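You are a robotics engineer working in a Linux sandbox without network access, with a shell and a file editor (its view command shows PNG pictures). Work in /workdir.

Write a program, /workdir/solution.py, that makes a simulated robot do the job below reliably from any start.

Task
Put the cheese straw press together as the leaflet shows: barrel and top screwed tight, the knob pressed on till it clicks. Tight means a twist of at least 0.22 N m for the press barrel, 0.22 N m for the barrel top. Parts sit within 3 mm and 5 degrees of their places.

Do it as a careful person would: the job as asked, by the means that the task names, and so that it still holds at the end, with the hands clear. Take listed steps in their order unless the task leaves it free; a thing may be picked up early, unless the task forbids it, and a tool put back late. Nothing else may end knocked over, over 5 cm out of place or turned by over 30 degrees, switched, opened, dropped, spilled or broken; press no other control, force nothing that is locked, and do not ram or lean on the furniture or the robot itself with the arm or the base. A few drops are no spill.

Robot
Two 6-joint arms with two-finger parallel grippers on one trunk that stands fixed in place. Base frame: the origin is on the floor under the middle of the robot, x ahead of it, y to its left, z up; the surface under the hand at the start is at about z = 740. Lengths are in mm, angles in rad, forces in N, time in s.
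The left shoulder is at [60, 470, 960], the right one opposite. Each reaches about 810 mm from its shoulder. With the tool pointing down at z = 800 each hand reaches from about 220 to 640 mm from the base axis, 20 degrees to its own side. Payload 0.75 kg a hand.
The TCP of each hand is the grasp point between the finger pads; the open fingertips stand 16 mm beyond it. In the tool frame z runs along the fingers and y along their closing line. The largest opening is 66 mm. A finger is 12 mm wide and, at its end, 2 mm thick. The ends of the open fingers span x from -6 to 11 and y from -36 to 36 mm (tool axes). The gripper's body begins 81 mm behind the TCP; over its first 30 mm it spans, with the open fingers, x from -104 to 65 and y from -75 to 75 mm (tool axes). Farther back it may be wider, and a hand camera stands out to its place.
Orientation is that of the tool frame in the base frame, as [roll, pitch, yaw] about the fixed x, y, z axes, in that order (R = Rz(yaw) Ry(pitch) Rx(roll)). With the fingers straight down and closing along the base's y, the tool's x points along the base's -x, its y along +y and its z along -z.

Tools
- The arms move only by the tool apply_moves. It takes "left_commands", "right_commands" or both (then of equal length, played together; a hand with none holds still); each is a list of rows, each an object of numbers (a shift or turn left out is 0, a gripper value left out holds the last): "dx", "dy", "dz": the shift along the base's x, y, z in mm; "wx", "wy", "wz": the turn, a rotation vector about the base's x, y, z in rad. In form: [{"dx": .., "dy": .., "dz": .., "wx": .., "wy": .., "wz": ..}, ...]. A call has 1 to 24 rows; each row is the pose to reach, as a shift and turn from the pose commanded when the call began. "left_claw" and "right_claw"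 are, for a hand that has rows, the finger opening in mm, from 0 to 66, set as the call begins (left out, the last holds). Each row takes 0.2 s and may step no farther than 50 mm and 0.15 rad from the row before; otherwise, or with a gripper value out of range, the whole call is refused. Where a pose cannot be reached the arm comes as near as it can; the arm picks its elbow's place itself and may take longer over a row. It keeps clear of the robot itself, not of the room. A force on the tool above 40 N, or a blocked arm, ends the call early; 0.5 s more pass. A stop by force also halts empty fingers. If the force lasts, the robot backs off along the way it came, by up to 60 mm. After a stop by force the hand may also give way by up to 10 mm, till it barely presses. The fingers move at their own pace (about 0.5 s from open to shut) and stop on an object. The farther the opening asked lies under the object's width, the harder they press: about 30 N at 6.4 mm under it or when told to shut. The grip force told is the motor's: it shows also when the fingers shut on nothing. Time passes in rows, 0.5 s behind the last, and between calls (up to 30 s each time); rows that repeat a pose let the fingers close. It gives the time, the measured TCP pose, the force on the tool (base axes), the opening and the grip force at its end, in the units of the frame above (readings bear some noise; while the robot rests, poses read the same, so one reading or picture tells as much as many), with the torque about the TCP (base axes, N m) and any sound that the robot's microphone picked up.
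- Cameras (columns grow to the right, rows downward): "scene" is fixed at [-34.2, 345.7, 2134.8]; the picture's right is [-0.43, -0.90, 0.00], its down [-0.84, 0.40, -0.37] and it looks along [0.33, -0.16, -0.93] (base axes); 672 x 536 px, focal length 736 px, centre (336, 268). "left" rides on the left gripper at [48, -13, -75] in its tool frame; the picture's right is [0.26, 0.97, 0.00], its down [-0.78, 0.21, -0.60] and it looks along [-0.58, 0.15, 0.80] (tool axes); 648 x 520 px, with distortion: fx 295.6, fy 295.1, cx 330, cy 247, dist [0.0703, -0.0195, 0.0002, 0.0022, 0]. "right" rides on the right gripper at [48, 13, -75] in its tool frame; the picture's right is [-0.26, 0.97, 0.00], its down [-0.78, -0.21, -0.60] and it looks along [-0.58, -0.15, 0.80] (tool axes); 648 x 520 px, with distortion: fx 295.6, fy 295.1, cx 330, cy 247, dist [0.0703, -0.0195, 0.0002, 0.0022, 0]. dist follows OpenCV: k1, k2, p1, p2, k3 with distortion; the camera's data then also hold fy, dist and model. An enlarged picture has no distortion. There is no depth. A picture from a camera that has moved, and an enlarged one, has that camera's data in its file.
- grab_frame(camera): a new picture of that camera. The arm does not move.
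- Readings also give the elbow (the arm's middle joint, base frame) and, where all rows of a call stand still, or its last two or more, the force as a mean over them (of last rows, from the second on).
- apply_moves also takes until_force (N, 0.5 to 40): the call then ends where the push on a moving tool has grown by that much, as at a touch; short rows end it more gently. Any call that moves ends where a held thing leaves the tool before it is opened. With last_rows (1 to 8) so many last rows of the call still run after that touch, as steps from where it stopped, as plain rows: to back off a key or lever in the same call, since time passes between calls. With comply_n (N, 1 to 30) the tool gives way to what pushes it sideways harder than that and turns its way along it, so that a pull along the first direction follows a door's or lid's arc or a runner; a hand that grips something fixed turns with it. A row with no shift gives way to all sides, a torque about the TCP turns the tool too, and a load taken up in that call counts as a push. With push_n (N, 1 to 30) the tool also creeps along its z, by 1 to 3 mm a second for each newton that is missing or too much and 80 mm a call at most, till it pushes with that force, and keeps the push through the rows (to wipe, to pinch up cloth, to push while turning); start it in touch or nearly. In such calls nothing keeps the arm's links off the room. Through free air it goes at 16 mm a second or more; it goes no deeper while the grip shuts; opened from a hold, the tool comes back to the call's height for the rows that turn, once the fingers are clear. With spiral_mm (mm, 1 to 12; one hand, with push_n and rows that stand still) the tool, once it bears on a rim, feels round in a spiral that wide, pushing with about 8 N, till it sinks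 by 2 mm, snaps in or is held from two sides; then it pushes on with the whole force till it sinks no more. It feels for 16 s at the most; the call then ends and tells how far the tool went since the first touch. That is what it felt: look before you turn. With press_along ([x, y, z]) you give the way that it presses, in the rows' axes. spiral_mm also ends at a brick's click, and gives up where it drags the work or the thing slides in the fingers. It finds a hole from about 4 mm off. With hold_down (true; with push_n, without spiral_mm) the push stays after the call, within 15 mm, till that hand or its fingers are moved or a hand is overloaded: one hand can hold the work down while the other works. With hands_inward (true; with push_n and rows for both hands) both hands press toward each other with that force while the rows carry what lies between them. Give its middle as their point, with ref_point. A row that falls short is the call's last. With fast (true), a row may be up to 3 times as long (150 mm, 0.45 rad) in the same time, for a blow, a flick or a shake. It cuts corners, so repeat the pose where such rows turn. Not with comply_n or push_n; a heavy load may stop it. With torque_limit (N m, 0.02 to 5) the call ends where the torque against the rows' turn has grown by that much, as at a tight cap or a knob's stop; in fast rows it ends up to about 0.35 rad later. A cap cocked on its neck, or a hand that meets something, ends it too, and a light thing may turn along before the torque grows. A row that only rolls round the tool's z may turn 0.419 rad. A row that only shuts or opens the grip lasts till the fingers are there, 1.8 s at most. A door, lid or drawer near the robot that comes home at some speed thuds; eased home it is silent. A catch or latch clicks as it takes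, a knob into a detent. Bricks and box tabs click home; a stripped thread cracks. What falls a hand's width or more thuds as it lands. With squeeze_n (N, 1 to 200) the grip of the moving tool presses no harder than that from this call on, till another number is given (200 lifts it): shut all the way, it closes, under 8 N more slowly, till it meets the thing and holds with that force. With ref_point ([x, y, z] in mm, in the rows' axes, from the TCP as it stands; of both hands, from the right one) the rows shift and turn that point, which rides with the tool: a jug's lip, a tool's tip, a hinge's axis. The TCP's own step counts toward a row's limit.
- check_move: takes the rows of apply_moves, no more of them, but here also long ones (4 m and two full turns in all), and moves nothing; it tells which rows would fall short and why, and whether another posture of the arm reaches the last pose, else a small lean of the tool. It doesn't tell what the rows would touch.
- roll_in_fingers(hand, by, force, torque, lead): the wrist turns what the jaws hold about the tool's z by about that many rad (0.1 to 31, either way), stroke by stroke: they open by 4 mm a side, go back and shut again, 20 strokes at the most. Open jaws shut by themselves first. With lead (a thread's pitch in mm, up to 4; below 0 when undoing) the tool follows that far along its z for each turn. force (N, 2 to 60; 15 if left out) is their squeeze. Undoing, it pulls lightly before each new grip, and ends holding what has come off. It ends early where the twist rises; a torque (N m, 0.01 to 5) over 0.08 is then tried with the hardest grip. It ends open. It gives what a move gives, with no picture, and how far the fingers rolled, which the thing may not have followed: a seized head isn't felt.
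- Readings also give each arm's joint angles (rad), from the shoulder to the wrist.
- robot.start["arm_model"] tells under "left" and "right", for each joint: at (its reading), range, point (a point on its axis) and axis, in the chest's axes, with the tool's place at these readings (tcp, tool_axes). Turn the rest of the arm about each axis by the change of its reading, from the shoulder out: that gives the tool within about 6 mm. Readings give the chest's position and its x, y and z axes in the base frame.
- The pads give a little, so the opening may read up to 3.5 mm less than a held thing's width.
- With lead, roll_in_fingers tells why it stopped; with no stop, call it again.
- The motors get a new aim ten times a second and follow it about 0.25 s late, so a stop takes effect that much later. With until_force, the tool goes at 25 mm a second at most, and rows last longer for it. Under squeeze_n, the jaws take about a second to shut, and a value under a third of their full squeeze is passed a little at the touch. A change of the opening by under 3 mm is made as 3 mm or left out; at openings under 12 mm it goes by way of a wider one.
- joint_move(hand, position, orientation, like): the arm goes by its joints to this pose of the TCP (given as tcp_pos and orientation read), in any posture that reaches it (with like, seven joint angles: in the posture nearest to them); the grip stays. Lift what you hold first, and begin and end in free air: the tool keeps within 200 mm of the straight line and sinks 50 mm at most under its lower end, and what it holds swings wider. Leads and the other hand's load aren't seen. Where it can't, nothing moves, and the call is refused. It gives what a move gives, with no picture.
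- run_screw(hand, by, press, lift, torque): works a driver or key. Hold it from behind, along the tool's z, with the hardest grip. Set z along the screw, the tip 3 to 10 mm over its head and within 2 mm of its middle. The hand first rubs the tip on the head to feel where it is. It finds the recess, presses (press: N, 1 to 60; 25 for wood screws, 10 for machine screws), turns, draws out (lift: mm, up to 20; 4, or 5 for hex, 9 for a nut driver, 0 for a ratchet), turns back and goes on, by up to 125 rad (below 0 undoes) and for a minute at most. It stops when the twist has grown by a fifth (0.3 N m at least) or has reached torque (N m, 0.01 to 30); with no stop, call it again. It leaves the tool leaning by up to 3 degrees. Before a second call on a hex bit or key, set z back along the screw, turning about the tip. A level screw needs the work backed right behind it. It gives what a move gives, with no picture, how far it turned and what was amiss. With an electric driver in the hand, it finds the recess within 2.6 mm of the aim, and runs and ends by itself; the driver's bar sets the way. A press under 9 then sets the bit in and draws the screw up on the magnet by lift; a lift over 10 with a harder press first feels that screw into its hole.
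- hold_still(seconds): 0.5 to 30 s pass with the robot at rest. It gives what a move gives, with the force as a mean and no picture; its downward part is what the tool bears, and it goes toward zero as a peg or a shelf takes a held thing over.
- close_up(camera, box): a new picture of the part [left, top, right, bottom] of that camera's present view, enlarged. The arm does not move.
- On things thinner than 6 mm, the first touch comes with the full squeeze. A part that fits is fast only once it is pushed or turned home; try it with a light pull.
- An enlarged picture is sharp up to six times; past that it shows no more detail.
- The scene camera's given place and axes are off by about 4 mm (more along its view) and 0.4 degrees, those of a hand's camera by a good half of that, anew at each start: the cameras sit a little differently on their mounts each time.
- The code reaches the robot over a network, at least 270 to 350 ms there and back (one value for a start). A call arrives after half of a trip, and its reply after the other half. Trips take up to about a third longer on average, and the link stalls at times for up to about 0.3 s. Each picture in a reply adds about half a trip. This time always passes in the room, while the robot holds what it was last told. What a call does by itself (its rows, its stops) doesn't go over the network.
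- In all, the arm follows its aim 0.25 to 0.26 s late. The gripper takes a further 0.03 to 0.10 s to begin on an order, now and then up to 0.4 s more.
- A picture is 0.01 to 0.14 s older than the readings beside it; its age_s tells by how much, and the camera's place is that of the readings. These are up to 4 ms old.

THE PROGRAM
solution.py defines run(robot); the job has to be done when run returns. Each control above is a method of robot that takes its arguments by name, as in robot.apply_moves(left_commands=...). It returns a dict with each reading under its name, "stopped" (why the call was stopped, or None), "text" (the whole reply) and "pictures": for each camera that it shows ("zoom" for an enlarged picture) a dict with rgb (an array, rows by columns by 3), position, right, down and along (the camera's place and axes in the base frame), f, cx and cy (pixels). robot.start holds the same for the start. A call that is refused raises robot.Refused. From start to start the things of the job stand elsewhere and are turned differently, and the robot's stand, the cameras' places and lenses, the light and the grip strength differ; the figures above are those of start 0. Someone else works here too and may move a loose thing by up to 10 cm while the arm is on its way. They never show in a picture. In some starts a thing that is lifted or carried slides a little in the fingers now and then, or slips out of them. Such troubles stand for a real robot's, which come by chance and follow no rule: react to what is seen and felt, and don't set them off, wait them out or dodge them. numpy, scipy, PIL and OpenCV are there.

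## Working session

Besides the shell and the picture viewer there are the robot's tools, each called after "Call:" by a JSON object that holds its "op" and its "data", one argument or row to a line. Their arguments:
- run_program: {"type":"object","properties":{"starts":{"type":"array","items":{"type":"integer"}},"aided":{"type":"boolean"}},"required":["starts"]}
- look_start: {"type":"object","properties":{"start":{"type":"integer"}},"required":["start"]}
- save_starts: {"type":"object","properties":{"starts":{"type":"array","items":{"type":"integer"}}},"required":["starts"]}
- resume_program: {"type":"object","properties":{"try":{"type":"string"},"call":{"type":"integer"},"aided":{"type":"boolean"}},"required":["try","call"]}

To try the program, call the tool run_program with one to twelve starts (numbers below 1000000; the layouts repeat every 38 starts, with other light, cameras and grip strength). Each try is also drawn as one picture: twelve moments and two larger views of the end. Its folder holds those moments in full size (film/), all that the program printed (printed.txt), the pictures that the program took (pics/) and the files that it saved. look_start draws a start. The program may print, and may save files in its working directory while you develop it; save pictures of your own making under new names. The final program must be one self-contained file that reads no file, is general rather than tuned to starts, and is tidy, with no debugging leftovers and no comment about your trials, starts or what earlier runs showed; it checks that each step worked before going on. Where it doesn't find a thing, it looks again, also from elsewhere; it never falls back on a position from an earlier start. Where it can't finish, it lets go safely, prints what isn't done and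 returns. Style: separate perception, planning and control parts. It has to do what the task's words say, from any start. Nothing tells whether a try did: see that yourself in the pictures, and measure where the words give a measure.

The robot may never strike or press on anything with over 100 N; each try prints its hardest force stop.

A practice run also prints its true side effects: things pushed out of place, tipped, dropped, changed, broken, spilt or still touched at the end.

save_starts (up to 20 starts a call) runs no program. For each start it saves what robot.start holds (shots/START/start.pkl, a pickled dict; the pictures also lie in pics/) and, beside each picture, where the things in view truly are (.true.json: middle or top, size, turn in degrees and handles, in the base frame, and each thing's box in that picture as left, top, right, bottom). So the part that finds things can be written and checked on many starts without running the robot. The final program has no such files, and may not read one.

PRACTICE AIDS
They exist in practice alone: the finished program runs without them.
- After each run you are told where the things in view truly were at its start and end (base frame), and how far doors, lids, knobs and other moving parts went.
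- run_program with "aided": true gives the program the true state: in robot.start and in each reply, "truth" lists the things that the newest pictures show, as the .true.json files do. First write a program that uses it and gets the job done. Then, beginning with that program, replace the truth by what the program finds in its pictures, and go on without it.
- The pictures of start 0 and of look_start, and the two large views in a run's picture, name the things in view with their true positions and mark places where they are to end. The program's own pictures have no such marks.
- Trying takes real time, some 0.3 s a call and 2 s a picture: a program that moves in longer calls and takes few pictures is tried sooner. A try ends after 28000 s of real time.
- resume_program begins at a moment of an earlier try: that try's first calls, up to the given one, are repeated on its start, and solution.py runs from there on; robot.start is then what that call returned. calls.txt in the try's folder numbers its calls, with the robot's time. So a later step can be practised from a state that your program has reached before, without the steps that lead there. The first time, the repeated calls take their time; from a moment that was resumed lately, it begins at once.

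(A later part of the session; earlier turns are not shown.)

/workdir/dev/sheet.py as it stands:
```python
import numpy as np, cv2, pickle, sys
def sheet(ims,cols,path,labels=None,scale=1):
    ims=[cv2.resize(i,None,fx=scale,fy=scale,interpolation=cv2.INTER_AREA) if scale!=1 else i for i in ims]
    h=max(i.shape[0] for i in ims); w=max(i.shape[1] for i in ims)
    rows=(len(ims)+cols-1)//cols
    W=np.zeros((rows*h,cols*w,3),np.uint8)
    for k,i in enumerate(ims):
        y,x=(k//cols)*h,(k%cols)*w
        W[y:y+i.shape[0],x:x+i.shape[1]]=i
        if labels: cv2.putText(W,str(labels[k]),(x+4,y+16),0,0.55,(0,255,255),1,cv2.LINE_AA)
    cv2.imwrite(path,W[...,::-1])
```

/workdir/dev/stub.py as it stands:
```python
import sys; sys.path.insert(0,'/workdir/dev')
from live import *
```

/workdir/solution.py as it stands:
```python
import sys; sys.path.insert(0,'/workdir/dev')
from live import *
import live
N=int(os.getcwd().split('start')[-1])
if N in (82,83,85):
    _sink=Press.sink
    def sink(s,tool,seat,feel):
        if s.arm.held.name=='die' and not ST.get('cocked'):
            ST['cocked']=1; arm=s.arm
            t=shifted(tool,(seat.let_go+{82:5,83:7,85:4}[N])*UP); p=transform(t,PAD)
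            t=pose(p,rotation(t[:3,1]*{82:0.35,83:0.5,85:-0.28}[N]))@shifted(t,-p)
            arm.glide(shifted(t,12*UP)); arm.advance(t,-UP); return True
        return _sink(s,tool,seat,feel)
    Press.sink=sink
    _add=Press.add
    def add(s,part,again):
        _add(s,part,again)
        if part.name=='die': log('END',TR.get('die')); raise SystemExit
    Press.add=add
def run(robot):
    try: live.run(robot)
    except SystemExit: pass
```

```bash
cd /workdir && grep -n -B6 -A14 -m1 "is cocked" runs/047_start79/log.txt | cut -c1-170; grep -n -B3 -A32 -m1 "is cocked" runs/047_start83/log.txt | cut -c1-170; cat dev/sh.py; cat dev/cock2.py
```

```text
28- 117 #57   hold left [-0.6 -0.7 12.6] lean 0.8
29- 117 #58 fit_upright ring 0.67/0.67 [411.1 189.1 738.3] err [ 5.1 -0.9 -1.7] tilt 0.0/0 0.0s
30- 122 #60   line_up left [-0.   0.4 -0.4] F [ 1.2 -0.9  0.9] Mz 0.00 op 46.6
31- 124 #61   advance left z 791 [0.8 0.  0.3] [0.] F [0.1 0.9 9.4] Mz -0.08 op 46.6
32- 130 #65 fit_upright ring 0.37/0.36 [411.  186.9 737.6] err [ 5.9 -1.1 -2.4] tilt 0.0/0 0.0s
33- 130 #65 fit_upright ring 0.60/0.60 [410.3 186.8 738. ] err [ 5.3 -1.2 -2. ] tilt 0.0/0 0.0s
34: 130 #65 >>> The die is cocked in the ring; pushing it flat.
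35- 140 #69   line_up left [-0.5  0.5 -0.5] F [-2.1  1.7  0.8] Mz 0.01 op 0.0
36- 142 #70   advance left z 800 [-0.1 -0.8 -2.4] [2.] F [ 0.7 -0.4  1.6] Mz -0.02 op 0.0
37- 143 #71   advance left z 794 [ 0.2 -0.2 -2.3] [2.] F [ 0.1 -0.2  1.9] Mz 0.03 op 0.0
38- 145 #72   advance left z 788 [ 0.2 -1.2 -0.8] [2.] F [ 1.1 -0.7  2.2] Mz -0.02 op 0.0
39- 147 #73   advance left z 782 [-0.7 -0.  -0.5] [2.] F [ 1.4 -0.8  1.9] Mz 0.01 op 0.0
40- 149 #74   advance left z 776 [-0.1 -0.6 -1.5] [2.] F [-3.9  2.4  1.5] Mz 0.00 op 0.0
41- 151 #75   advance left z 770 [ 1.4 -1.9  3. ] [2.] F [-0.2 -0.7  7.6] Mz 0.03 op 0.0
42- 157 #78   line_up left [-0.1 -0.1  1.2] F [ 0.9 -1.   1.9] Mz -0.06 op 0.0
43- 159 #79   advance left z 800 [-0.3  0.3 -1.3] [2.] F [-1.6  0.8  1.7] Mz -0.03 op 0.0
44- 161 #80   advance left z 794 [ 0.6 -0.4 -1.6] [2.] F [-1.1  0.7  1.6] Mz -0.02 op 0.0
45- 163 #81   advance left z 788 [ 0.7 -0.3 -0.7] [2.] F [ 0.8 -0.3  1.7] Mz -0.02 op 0.0
46- 165 #82   advance left z 782 [-0.1 -0.5 -1.9] [2.] F [ 0.2 -0.   1.3] Mz -0.01 op 0.0
47- 167 #83   advance left z 776 [ 0.1 -0.4 -1.9] [2.] F [ 0.9 -0.6  1.8] Mz 0.00 op 0.0
48- 168 #84   advance left z 770 [ 0.1 -0.7  0.9] [2.] F [-1.1  1.2 10.3] Mz 0.03 op 0.0
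34- 283 #115   advance left z 799 [ 1.  -0.5  0.1] [] F [-7.   6.2  0.4] Mz 0.01 op 46.4
35- 290 #119 fit_upright ring 0.40/0.40 [435.9 158.5 740.2] err [-4.   3.5  0.2] tilt 0.1/0 0.0s
36- 290 #119 fit_upright ring 0.64/0.64 [435.5 158.7 740.3] err [-4.5  3.7  0.3] tilt 0.0/0 0.0s
37: 290 #119 >>> The die is cocked in the ring; pushing it flat.
38- 299 #123   line_up left [ 0.1 -0.2  0.3] F [0.2 0.6 1.3] Mz 0.00 op 0.0
39- 301 #124   advance left z 802 [ 0.4 -0.7 -1.1] [2.] F [ 0.3 -0.3  1.6] Mz 0.02 op 0.0
40- 303 #125   advance left z 796 [ 0.6 -0.8 -1.2] [2.] F [ 0.6 -0.3  1.6] Mz 0.00 op 0.0
41- 304 #126   advance left z 790 [ 0.6 -0.6 -0.9] [2.] F [ 0.9 -0.6  2. ] Mz 0.00 op 0.0
42- 306 #127   advance left z 784 [ 0.3 -0.4 -1.5] [2.] F [ 0.3 -0.4  1.6] Mz -0.01 op 0.0
43- 308 #128   advance left z 778 [ 1.2 -1.1  1. ] [2.] F [ 0.6 -0.8  3.5] Mz 0.00 op 0.0
44- 310 #129   advance left z 772 [ 2.6 -2.2  5.5] [2.] F [-0.5 -0.4  9.2] Mz -0.01 op 0.0
45- 314 #131   line_up left [ 0.4 -0.7  0.4] F [ 1.3 -1.   1.3] Mz 0.01 op 0.0
46- 316 #132   advance left z 802 [ 0.4 -0.5 -0.9] [2.] F [ 0.7 -0.4  1.8] Mz 0.01 op 0.0
47- 318 #133   advance left z 796 [ 0.1 -0.4 -1.2] [2.] F [ 0.5 -0.6  1.6] Mz 0.00 op 0.0
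48- 320 #134   advance left z 790 [ 1.  -0.8  0.1] [2.] F [ 1.3 -0.9  2.9] Mz 0.02 op 0.0
49- 322 #135   advance left z 784 [ 1.4 -1.2  3.4] [2.] F [-1.   0.6  7.1] Mz -0.02 op 0.0
50- 326 #137   line_up left [-0.5 -0.4  0.8] F [ 0.3 -0.1  1.6] Mz -0.01 op 0.0
51- 327 #138   advance left z 802 [-0.5  1.1 -2.7] [2.] F [-2.9  2.5  1.6] Mz 0.01 op 0.0
52- 329 #139   advance left z 796 [-0.7  1.3 -2.2] [2.] F [-1.1  1.1  1.6] Mz -0.01 op 0.0
53- 331 #140   advance left z 790 [-0.1  0.6 -1.2] [2.] F [ 1.1 -0.8  1.4] Mz 0.03 op 0.0
54- 332 #141   advance left z 784 [ 0.1  0.5 -1.6] [2.] F [ 0.6 -0.2  1.8] Mz -0.02 op 0.0
55- 334 #142   advance left z 778 [ 1.1 -0.4  2.7] [2.] F [-0.1  0.4  6. ] Mz 0.02 op 0.0
56- 336 #143   advance left z 772 [ 3.  -1.8  6.9] [2.] F [-0.2 -0.1 10.6] Mz 0.03 op 0.0
57- 340 #146 fit_upright ring 0.38/0.38 [434.2 161.4 739.3] err [-2.8  3.4 -0.7] tilt 0.0/0 0.0s
58- 340 #146 fit_upright ring 0.63/0.63 [432.8 161.4 740.2] err [-4.2  3.4  0.2] tilt 0.0/0 0.0s
59- 340 #146 >>> The die is cocked in the ring; pushing it flat.
60- 345 #148   line_up left [-0.  -0.5  0.7] F [ 0.6 -0.7  1.7] Mz 0.02 op 0.0
61- 347 #149   advance left z 802 [-0.  -0.6 -2.2] [2.] F [ 0.8 -0.8  2. ] Mz 0.00 op 0.0
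62- 348 #150   advance left z 796 [ 0.2 -0.4 -1.1] [2.] F [ 0.6 -0.6  1.8] Mz 0.05 op 0.0
63- 350 #151   advance left z 790 [ 0.3 -0.2 -1.5] [2.] F [ 0.8 -0.7  2. ] Mz 0.00 op 0.0
64- 352 #152   advance left z 784 [ 0.2 -0.1 -1.3] [2.] F [-1.9  0.9  3.7] Mz -0.01 op 0.0
65- 354 #153   advance left z 778 [ 2.3 -2.   2.7] [2.] F [-0.3 -0.4  7.6] Mz 0.07 op 0.0
66- 356 #154   advance left z 772 [ 4.8 -3.8  6.8] [2.] F [ 1.2 -1.3 10. ] Mz 0.02 op 0.0
67- 367 #159   line_up left [ 0.2 -0.4  0.8] F [ 0.6 -0.7  1.6] Mz 0.00 op 0.0
68- 369 #160   advance left z 802 [ 0.  -0.3 -2.6] [2.] F [ 0.7 -0.4  1.7] Mz -0.01 op 0.0
69- 370 #161   advance left z 796 [-0.7  0.5 -2.6] [2.] F [-3.2  2.7  1.4] Mz -0.01 op 0.0
"""python dev/sh.py RUN pattern... -> /tmp/s.png contact sheet"""
import sys,glob,cv2,os
from sheet import sheet
d=sorted(glob.glob('/workdir/runs/%s'%(sys.argv[1] if '_' in sys.argv[1] else sys.argv[1]+'_*')))[-1]
fs=[f for p in sys.argv[2:] for f in sorted(glob.glob(d+'/'+p))]
ims=[cv2.resize(cv2.imread(f),(648,520),interpolation=cv2.INTER_AREA)[...,::-1] for f in fs]
n=len(ims); cols=min(n,2) if n<=4 else 3 if n<=9 else 4
sheet(ims,cols,'/tmp/s.png',[os.path.basename(f) for f in fs],scale=0.85 if n<=4 else 0.7 if n<=9 else 0.55)
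from live import *
import live
seen=set(); out=[]
for f in sorted(glob.glob('/workdir/runs/0[234]*/fits/*fit_upright_ring*'))[::1]:
    name,a,k,tr=pickle.load(open(f,'rb')); part,view,screens,reach=a[:4]
    if not tr or 'die' not in tr or 'ring' not in tr or any(s.name=='barrel' for s in screens): continue
    key=(f.split('/')[3],f.split('/')[-1][:3])
    if key in seen or len(glob.glob(f[:f.rindex('/')+4]+'_fit_upright_ring*'))<1: continue
    seen.add(key)
    if 'barrel' in tr and norm(np.subtract(tr['barrel']['centre'],tr['ring']['centre'])[:2])<70: continue
    inring=norm(np.subtract(tr['die']['centre'],tr['ring']['centre']))<20
    ring=fit_upright(part,view,[s for s in screens if not inring],reach).part; site=np.append(ring.at(36)[:2],part.frame[2,3])
    h,w=star_height(pose(site),view,np.arange(8.0,45.0))
    pts=site+[[r*math.cos(t),r*math.sin(t),18] for r in (10,13,16) for t in np.arange(12)*math.pi/6]
    ok=view.sees(pts,[ring]); b=tint(shades_at(view,pts[ok][None],0.7)-view.wood,'brass').mean() if ok.any() else -1
    out.append((inring,tr['die']['tilt']>10 and inring,round(w,2),int(h),round(float(b),2)))
for o in ((1,0),(1,1),(0,0)): live._print(o,' '.join('%.2f/%d/%.2f'%x[2:] for x in sorted(out) if x[:2]==o))
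```

```bash
cd /workdir && cp dev/stub.py solution.py && wc -l src/*.py && cat src/70_job.py
```

```text
   130 src/00_geometry.py
    96 src/10_kinematics.py
   327 src/20_shapes.py
   142 src/30_views.py
   183 src/35_calibration.py
   119 src/40_outline.py
   383 src/45_finding.py
   176 src/50_routes.py
   218 src/55_grasps.py
   264 src/60_control.py
   440 src/65_cell.py
   473 src/70_job.py
  2951 total
# ======================================================================================
# The job
# ======================================================================================

PITCH = 3.0
SNUG, JUST_TIGHT, TIGHT, TWIST_PER_RAD = 0.13, 0.29, 0.33, 3.6
STROKE, LONG_STEP = 5.8, 0.72
DIE_FLOOR, RING_GRIP = 2.5, 22.0
MARKERS = ("ring", "barrel", "top")


class Seat:
    """Heights of a part's foot over the ring's: where it enters, where it comes to rest, and where it ends.

    A part that the fingers cannot take all the way in is let go at a greater height.
    """

    def __init__(self, mouth, rest, home, let_go=None):
        self.mouth, self.rest, self.home, self.let_go = mouth, rest, home, let_go or rest


SEATS = {
    "ring": Seat(0.0, 0.0, 0.0),
    "die": Seat(36.0, 13.0, 13.0, let_go=31.0),
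    "barrel": Seat(36.0, 34.0, 25.0),
    "plunger": Seat(135.0, 15.5, 15.5),
    "yoke": Seat(135.0, 113.5, 113.5),
    "top": Seat(167.5, 132.5, 123.5),
    "collar": Seat(179.0, 140.5, 140.5),
    "knob": Seat(179.0, 169.0, 168.0),
}


class Press:
    """The press, built up on its ring in the leaflet's order."""

    def __init__(self, cell):
        self.cell, self.rig, self.parts = cell, cell.rig, cell.world.parts
        self.arm = cell.left
        self.fitted = cell.world.fitted
        self.site = None

    @property
    def loose(self):
        return [part for part in self.parts.values() if part not in self.fitted]

    @property
    def height(self):
        return max(SEATS[part.name].home + part.shape.height for part in self.fitted)

    def set_site(self, site):
        self.site = np.array(site)
        for part in self.fitted:
            part.stand_at(self.site + SEATS[part.name].home * UP)

    # ---- where the press stands ----

    def stacks(self, newest):
        """The ways the press may look while it is not known whether its newest part is on, and how far."""
        if newest is None:
            return [self.fitted]
        seat = SEATS[newest.name]
        axes = np.eye(3) if newest.frame is None else turn_onto(newest.frame[:3, 2], UP) @ newest.frame[:3, :3]
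        return [self.fitted] + [self.fitted + [Part(newest.shape, pose(self.site + height * UP, axes))]
                                for height in {seat.rest, seat.home}]

    def sight(self, reach, newest=None):
        """Correct the site by a picture from where the left hand is; gives the picture, or None if the press is not in it."""
        stacks, fits = self.stacks(newest), []
        markers = [[part for part in stack if part.name in MARKERS][-1] for stack in stacks]
        view = self.rig.look("left", np.vstack([part.rims for part in (markers[0], stacks[-1][-1])]), reach + 8.0)
        for stack, marker in zip(stacks, markers):
            screens = [part for part in (*stack, self.arm.held) if part is not marker and part is not None]
            fits.append(fit_upright(marker, view, screens, reach))
        fit = max(fits, key=merit)
        if merit(fit) < 0.4:
            return None
        self.set_site(np.append(fit.part.at(fit.part.shape.height)[:2], self.site[2]))
        return view

    def look_over(self, newest=None):
        """Look at the press from above with the empty hand, from farther off if it has been moved."""
        height = max(part.rims[:, 2].max() for part in self.stacks(newest)[-1] if part.name != "plunger") - self.site[2]
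        for distance, reach in ((170.0, 9.0), (330.0, 125.0), (260.0, 40.0), (400.0, 125.0)):
            if not self.cell.go_and_see(self.arm, self.site + height * UP, (distance, distance + 60.0)):
                continue
            view = self.sight(reach, newest)
            if view is not None and reach > 20.0:
                self.cell.go_and_see(self.arm, self.site + height * UP, (170.0, 230.0))
                view = self.sight(12.0, newest)
            if view is not None:
                return view
        raise Trouble("the press is not to be seen where it stood")

    def plan_holder(self, site, but=()):
        right = self.cell.right
        return best_aim(right, holder_aims(right.kin, site), self.cell.space(right, 66.0, but), margin=3.0)

    def is_in_reach(self, site, spare=0.0):
        """Whether both hands can do their work at a site once it is clear, the right one with some reach to spare."""
        right = self.cell.right.kin
        return (DOWN_REACH[0] - 6.0 < level_reach(self.arm.kin, site) < DOWN_REACH[1] + 6.0
                and abs(self.cell.world.board_gap(site)) > 33.0 and level_reach(right, site) + spare < 790.0
                and all(self.plan_holder(site + off * heading(bearing(right, site)), self.parts.values()) is not None
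                        for off in {spare, 0.0}))

    def blockers(self, site, spare=0.0):
        column = site + np.outer(np.arange(5.0, 180.0, 10.0), UP)
        return [part for part in self.loose if part.name != "ring"
                and part.distance(column).min() < spare + (85.0 if part.rims[:, 2].max() > TABLE_Z + 90.0 else 42.0)]

    def suits(self, site):
        return not self.blockers(site) and self.is_in_reach(site)

    def sites(self, others):
        """The best spots for the ring, with what speaks against each, counting the parts that are in the way."""
        cell = self.cell

        def drawback(spot):
            left, right = (level_reach(arm.kin, spot) for arm in cell.arms)
            return 2.0 * len(self.blockers(spot, 16.0)) + 0.015 * (
                max(0.0, abs(left - 430.0) - 60.0) + max(0.0, abs(right - 720.0) - 40.0)
                + max(0.0, cell.world.table_low[0] + 180.0 - spot[0]))

        spots = cheapest_first((cost + drawback(spot), spot) for cost, spot in free_spots(
            cell.world, self.parts["ring"], self.arm.kin, others))
        return list(itertools.islice((entry for entry in spots if self.is_in_reach(entry[1], 12.0)), 16))

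    def free_sites(self):
        return [entry for entry in self.sites(self.cell.neighbours(self.parts["ring"])) if not self.blockers(entry[1], 10.0)]

    def sites_nearby(self):
        """Spots to move the press to once the barrel is on: level with its site, and the nearest first."""
        board_gap, barrel = self.cell.world.board_gap, self.parts["barrel"]
        spots = self.site + sorted(level_shifts(60.0, 10.0), key=norm)
        return (spot for spare in (15.0, 0.0) for spot in spots if board_gap(spot) * board_gap(self.site) > 0.0
                and set(self.blockers(spot)) <= {barrel} and self.is_in_reach(spot, spare))

    def found(self):
        """Have the ring stand where the press can be built on it, clearing a site first if few are free."""
        cell, ring = self.cell, self.parts["ring"]
        for _ in range(10):
            if ring.tilt < 0.1 and self.suits(ring.frame[:3, 3]):
                cell.go_and_see(self.arm, ring.at(ring.shape.height), (160.0, 220.0, 300.0))
                if cell.inspect(self.arm, ring) and ring.tilt < 0.1 and self.suits(ring.frame[:3, 3]):
                    self.fitted.append(ring)
                    return self.set_site(ring.frame[:3, 3])
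            elif len(self.free_sites()) < 3 and any(cell.take_away(part, site) for _, site in self.sites([])[::3]
                                                    for part in self.blockers(site, 16.0)):
                continue
            elif cell.is_covered(ring, self.loose) or not cell.restand(ring, self.free_sites):
                cell.shift_aside(ring, self.loose)
        raise Trouble("the ring cannot be stood where both hands reach it")

    # ---- putting a part on ----

    def present(self, part):
        """Hold the part beside the press, and see how it lies in the fingers and where the press stands."""
        cell, arm, seat = self.cell, self.arm, SEATS[part.name]
        rise = self.height + 12.0 - seat.let_go
        laden, asides = cell.space(arm), {}

        def can_look(aim):
            for lift, side in itertools.product((8.0, 70.0, 130.0), (65.0, -80.0)):
                for joints in postures(arm.kin, shifted(aim.tool, (rise + lift) * UP + side * aim.tool[:3, 1]), arm.joints)[:1]:
                    if laden.clearance([joints])[0] > 16.0:
                        asides[aim.tool.tobytes()] = joints
                        return True
            return False

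        aims = list(placing_aims(arm.kin, arm.hold, self.site + seat.let_go * UP, rise * UP))
        for aim in aims if part.shape.wings is not None else ():
            aim.cost += 3.0 * abs((aim.tool @ arm.hold)[:3, 0] @ heading(bearing(cell.right.kin, self.site)))
        plan = best_aim(arm, aims, cell.space(arm, arm.wide, self.fitted, laden=False), margin=3.0, usable=can_look)
        if plan is None:
            raise Trouble("there is no room to put the %s on" % part.name)
        cell.travel(arm, asides[plan.tool.tobytes()])
        cell.measure_hold(arm)
        if transform(inverse(arm.hold), PAD)[2] < GRIPS[part.name].fitting - 6.0 or arm.hold[2, 2] > -0.96:
            raise Trouble("the %s has shifted too far in the fingers" % part.name)
        if self.sight(9.0) is None and self.sight(30.0) is None:
            raise Trouble("the press is not where it stood")

    def sink(self, tool, seat, feel):
        """Lower the held part from its seat's mouth, given the tool's pose for height 0; False if it jams."""
        arm = self.arm
        for height in np.arange(seat.mouth - 8.0, seat.let_go + 4.0, -30.0):
            goal = shifted(tool, height * UP)
            if arm.advance(goal, -UP) > 4.5 and not (feel and arm.feel_in(goal)):
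                return False
        goal, beyond = shifted(tool, seat.let_go * UP), 2.0 * (seat.let_go == seat.rest)
        short = arm.advance(goal, -UP, beyond)
        if short > 1.8 and beyond:
            short = arm.advance(goal, -UP, beyond + min(short + 1.0, 5.0))
        return short < np.clip((seat.mouth - seat.let_go) / 2.0, 3.0, 5.5) or (feel and arm.feel_in(goal))

    def put_on(self, part):
        arm, seat = self.arm, SEATS[part.name]
        for attempt in range(3):
            self.present(part)
            tool = upright_tool(arm.tool, arm.hold, self.site)
            clear = shifted(tool, (self.height + 12.0) * UP)
            self.cell.go(arm, arm.joints_for(clear, arm.joints))
            arm.line_up(shifted(tool, (seat.mouth + 5.0) * UP), -UP)
            self.rig.sounds.clear()
            self.cell.check_hold(arm)
            if self.sink(tool, seat, attempt > 0):
                return self.cell.release(arm)
            print("The %s does not go in; trying again." % part.name)
            arm.glide(clear)
        raise Trouble("the %s does not go in" % part.name)

    def poke(self, point, drop):
        """Come down on a point with the tips of the shut fingers; gives the tool's pose for that point."""
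        arm = self.arm
        axes = tool_axes(bearing(arm.kin, self.site))
        tool = pose(point - axes @ [PAD[0], 0.0, FINGERTIP], axes)
        if arm.opening > 3.0:
            self.cell.travel(arm, arm.joints_for(shifted(tool, (drop + 24.0) * UP), arm.resting), 0.0)
        arm.line_up(shifted(tool, drop * UP), -UP)
        for height in np.arange(drop - 6.0, -1.0, -6.0):
            if arm.advance(shifted(tool, height * UP), -UP, 2.0) > 3.0:
                break
        return tool

    def seat_die(self, die):
        """Push the die flat if it lies cocked in the ring; tells whether it is in the ring."""
        floor = self.site + (SEATS["die"].home + DIE_FLOOR) * UP
        for attempt in range(4):
            view = self.look_over(die)
            if brass_share(self.parts["ring"], view) < 0.5:
                return False
            die.frame = pose(floor - DIE_FLOOR * UP)
            height, worth = star_height(pose(floor), view, np.arange(-7.0, 30.0))
            if worth > 0.65 and height < 3.0:
                return True
            print("The die is cocked in the ring; pushing it flat.")
            for turn in attempt + np.arange(3) * 2.0 * math.pi / 3.0:
                self.arm.glide(shifted(self.poke(floor + 10.0 * heading(turn), 36.0), 48.0 * UP))
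        raise Trouble("the die stays cocked in the ring")

    def height_of(self, part):
        """How high the part's foot is on the press, or None if it does not sit on it straight."""
        seat = SEATS[part.name]
        if part.name == "die":
            return seat.home if self.seat_die(part) else None
        view = self.look_over(part)
        fit = fit_on_axis(part.shape, self.site, {seat.rest, seat.home}, view, self.fitted)
        if merit(fit) < 0.33 or norm((fit.part.middle - self.site)[:2]) > 4.0 or fit.part.tilt > 0.1:
            return None
        part.frame = fit.part.frame
        return part.frame[2, 3] - self.site[2]

    # ---- making parts fast ----

    def take_rim(self, part, centred):
        """Grip a part that stands on the press, the wrist wound back for a full stroke.

        Either the wrist's axis lies on the part's, or the middle of the pads does, which holds better.
        """
        arm, grip = self.arm, GRIPS[part.name]
        arm.wide = 66.0
        for attempt in range(3):
            joints = arm.joints_for(pose(part.at(grip.fitting + PAD[2] + 1.5 * attempt), tool_axes(0.0)), arm.resting)
            joints[5] = -arm.kin.sense * STROKE / 2.0
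            tool = arm.kin.forward(joints) @ pose([-PAD[0] * centred, 0.0, 0.0])
            if norm((tool - arm.tool)[:3, 3]) > 20.0:
                self.cell.travel(arm, arm.joints_for(shifted(tool, 40.0 * UP), joints), 66.0)
            else:
                arm.follow(joint_path(arm.joints, arm.joints_for(shifted(tool, 12.0 * UP), joints)))
            arm.line_up(tool, -UP, 1.2)
            if arm.grip(grip.width):
                return
            arm.let_go()
        raise Trouble("the %s cannot be gripped to turn it" % part.name)

    def twist(self, tool, first, last, push):
        """Turn the gripped part on from one angle to another, pushing it down; gives the twist that it then takes."""
        arm = self.arm
        rows = 6 if last - first > 0.4 else 3
        arm.bear_down([tool @ pose(axes=rot_z(turn)) for turn in np.linspace(first, last, rows + 1)[1:]], push)
        readings = [-arm.torque @ arm.tool[:3, 2]]
        while np.mean(readings) > SNUG and len(readings) < 3:
            self.rig.call("hold_still", seconds=0.5)
            readings.append(-arm.torque @ arm.tool[:3, 2])
        return float(np.mean(readings))

    def stroke(self, push, free_turn, enough):
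        """Turn the gripped part till it takes enough twist, slips or the wrist is wound up.

        Past the turn that is surely free, the steps are short.  Gives the turn and the greatest twist.
        """
        arm = self.arm
        tool, width, turned, twists = arm.tool, arm.opening, 0.0, [0.0]
        while twists[-1] < enough and min(twists[-5:]) < SNUG and arm.opening > width - 2.5:
            is_free = turned + LONG_STEP < free_turn and twists[-1] < SNUG
            step = LONG_STEP if is_free else (TIGHT + 0.07 - twists[-1]) / TWIST_PER_RAD
            if turned + step > STROKE:
                break
            twists.append(self.twist(tool, turned, turned + step, push))
            turned += step
        return turned, max(twists)

    def gap(self, part):
        """How far a part on the press still has to go down."""
        return part.frame[2, 3] - self.site[2] - SEATS[part.name].home

    def screw(self, part, push, enough, centred=False):
        """Grip a part, screw it on by one stroke and see where it has got to; gives the greatest twist."""
        gap = self.gap(part)
        self.take_rim(part, centred)
        turned, twist = self.stroke(push, 2 * math.pi * (gap - 1.2) / PITCH, enough)
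        self.arm.let_go()
        guess = Part(part.shape, shifted(part.frame, -min(PITCH * turned / (2 * math.pi), gap) * UP))
        fit = fit_upright(guess, self.rig.look("left", guess.rims, 12.0), self.fitted, 9.0, rise=1.0)
        part.frame = fit.part.frame if merit(fit) > 0.33 else guess.frame
        self.set_site(np.append(part.at(part.shape.height)[:2], self.site[2]))
        return twist

    def run_down(self, barrel):
        """Screw the barrel down till it is snug, bearing down on it so that the table holds the ring."""
        for _ in range(7):
            gap = self.gap(barrel)
            if (self.screw(barrel, 15.0, SNUG) > SNUG or gap < 1.5) and self.gap(barrel) < 2.0:
                return
        raise Trouble("the barrel does not go down its thread")

    def plan_steadying(self, newest, spots, but=()):
        """The first of the spots from a function at which the right hand gets at the press, and its aim there."""
        for _ in range(4):
            for spot in spots():
                plan = self.plan_holder(spot, but)
                if plan is not None:
                    return spot, plan
            self.cell.back_off(self.arm, UP)
            self.cell.shift_aside(self.parts["ring"], [part for part in self.loose if part is not newest])
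        raise Trouble("the right hand cannot get at the press")

    def steady(self, part, plan):
        """Take a part of the press from the side with the right hand, which is just before it."""
        self.cell.right.wide = 66.0
        plan.notes.update(hold=inverse(plan.tool) @ part.frame, width=GRIPS[part.name].width)
        self.cell.close_in(part, plan, watch=False)

    def steady_ring(self, plan):
        """See where the ring hangs under the barrel in the left hand, and take it there with the right one."""
        ring, barrel = self.parts["ring"], self.parts["barrel"]
        self.cell.travel(self.cell.right, plan.before, 66.0)
        self.cell.measure_hold(self.arm)
        ring.frame = barrel.frame @ pose(-SEATS["barrel"].home * UP)
        fit = Fit(ring, [self.rig.look("right", ring.rims, 14.0)], pose_spread(2.5, 0.03), [barrel]).settle(ROUGH_REACHES)
        if fit.score > 0.4:
            ring.frame = fit.part.frame
        plan.tool = shifted(plan.tool, ring.at(RING_GRIP) - transform(plan.tool, PAD))
        self.steady(ring, plan)

    def tighten_barrel(self, barrel):
        """Lift the press a little so that the right hand can hold the ring against the twist; gives that twist."""
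        cell, arm, right = self.cell, self.arm, self.cell.right
        self.run_down(barrel)
        spot, plan = self.plan_steadying(barrel, self.sites_nearby, [*self.fitted, barrel])
        lifted = spot + (plan.notes["height"] - RING_GRIP) * UP
        self.take_rim(barrel, True)
        arm.held, arm.hold, arm.width = barrel, inverse(arm.tool) @ barrel.frame, arm.opening
        try:
            arm.line_up(shifted(arm.tool, lifted - self.site), UP, 2.0)
            self.set_site(lifted)
            self.steady_ring(plan)
            return self.stroke(0.0, 0.0, TIGHT)[1]
        finally:
            right.let_go()
            cell.back_off(right, -right.tool[:3, 2])
            self.set_site(spot)
            if arm.held is not None:
                cell.measure_hold(arm)
                cell.set_down(arm, upright_tool(arm.tool, arm.hold, spot + SEATS["barrel"].home * UP))

    def tighten_top(self, top):
        """Screw the top down while the right hand holds the barrel, never twisting it back; gives the greatest twist."""
        cell, right, twists = self.cell, self.cell.right, [0.0]
        plan = self.plan_steadying(top, lambda: [self.site])[1]
        cell.travel(right, plan.before, 66.0)
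        self.steady(self.parts["barrel"], plan)
        try:
            while len(twists) < 9 and max(twists) < TIGHT and min(twists[-3:]) < JUST_TIGHT:
                twists.append(self.screw(top, 5.0, TIGHT, twists[-1] > SNUG + 0.06))
            cell.back_off(self.arm, UP)
        finally:
            right.held = None
        cell.release(right)
        return max(twists)

    @property
    def clicked(self):
        return any("snap" in sound or "click" in sound for sound in self.rig.sounds)

    def push_home(self, knob):
        """Press on the knob with shut fingers, harder each time, until it clicks."""
        arm = self.arm
        tool = self.poke(knob.at(knob.shape.height), 6.0)
        for force in (18.0, 25.0, 30.0, 34.0):
            if not self.clicked:
                arm.bear_down([tool] * 5, force)
        arm.bear_down([tool] * 3, 0.0)
        self.cell.back_off(arm, UP)
        if not self.clicked:
            raise Trouble("the knob does not click")

    def fasten(self, part):
        if part.name != "knob":
            twist = self.tighten_barrel(part) if part.name == "barrel" else self.tighten_top(part)
            if twist < JUST_TIGHT:
                raise Trouble("the %s does not get tight" % part.name)
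            print("The %s is tight at %.2f N m." % (part.name, twist))
        elif not self.clicked:
            self.push_home(part)

    # ---- the steps ----

    def add(self, part, again):
        """Put a part on the press and make it fast; after a mishap, first see whether it is on already."""
        cell, seat = self.cell, SEATS[part.name]
        height = self.height_of(part) if again else None
        if height is None or height > seat.rest + 4.0:
            cell.search()
            if len(self.fitted) == 1 and not self.suits(self.site):
                self.fitted.clear()
                self.found()
            cell.fetch(part, self.loose)
            self.put_on(part)
            height = self.height_of(part)
        if height is None or height > seat.rest + 4.0:
            raise Trouble("the %s does not sit right" % part.name)
        if part.name in ("barrel", "top", "knob"):
            self.fasten(part)
            height = self.height_of(part)
            if height is None or abs(height - seat.home) > 3.5:
                raise Trouble("the %s has not gone home" % part.name)
        self.fitted.append(part)
        self.set_site(self.site)

    def step(self, part):
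        for attempt in range(7):
            try:
                if attempt:
                    self.cell.recover()
                if part.name == "ring":
                    self.cell.search()
                    self.found()
                else:
                    self.add(part, attempt > 0)
                return print("The %s is in place." % part.name)
            except Trouble as trouble:
                print("Trouble with the %s: %s." % (part.name, trouble))
        raise Trouble("the %s could not be put on" % part.name)


def run(robot):
    cell = Cell(robot)
    press = Press(cell)
    try:
        cell.calibrate()
        cell.survey()
        for name in SEATS:
            press.step(cell.world.parts[name])
        print("The press is put together.")
    except (Trouble, robot.Refused) as trouble:
        print("Stopping: %s.  Not done: %s." % (trouble, ", ".join(part.name for part in press.loose)))
        with contextlib.suppress(Trouble, robot.Refused):
            cell.recover()
    for arm in cell.arms:
        with contextlib.suppress(Trouble, robot.Refused):
            cell.rest(arm)
```

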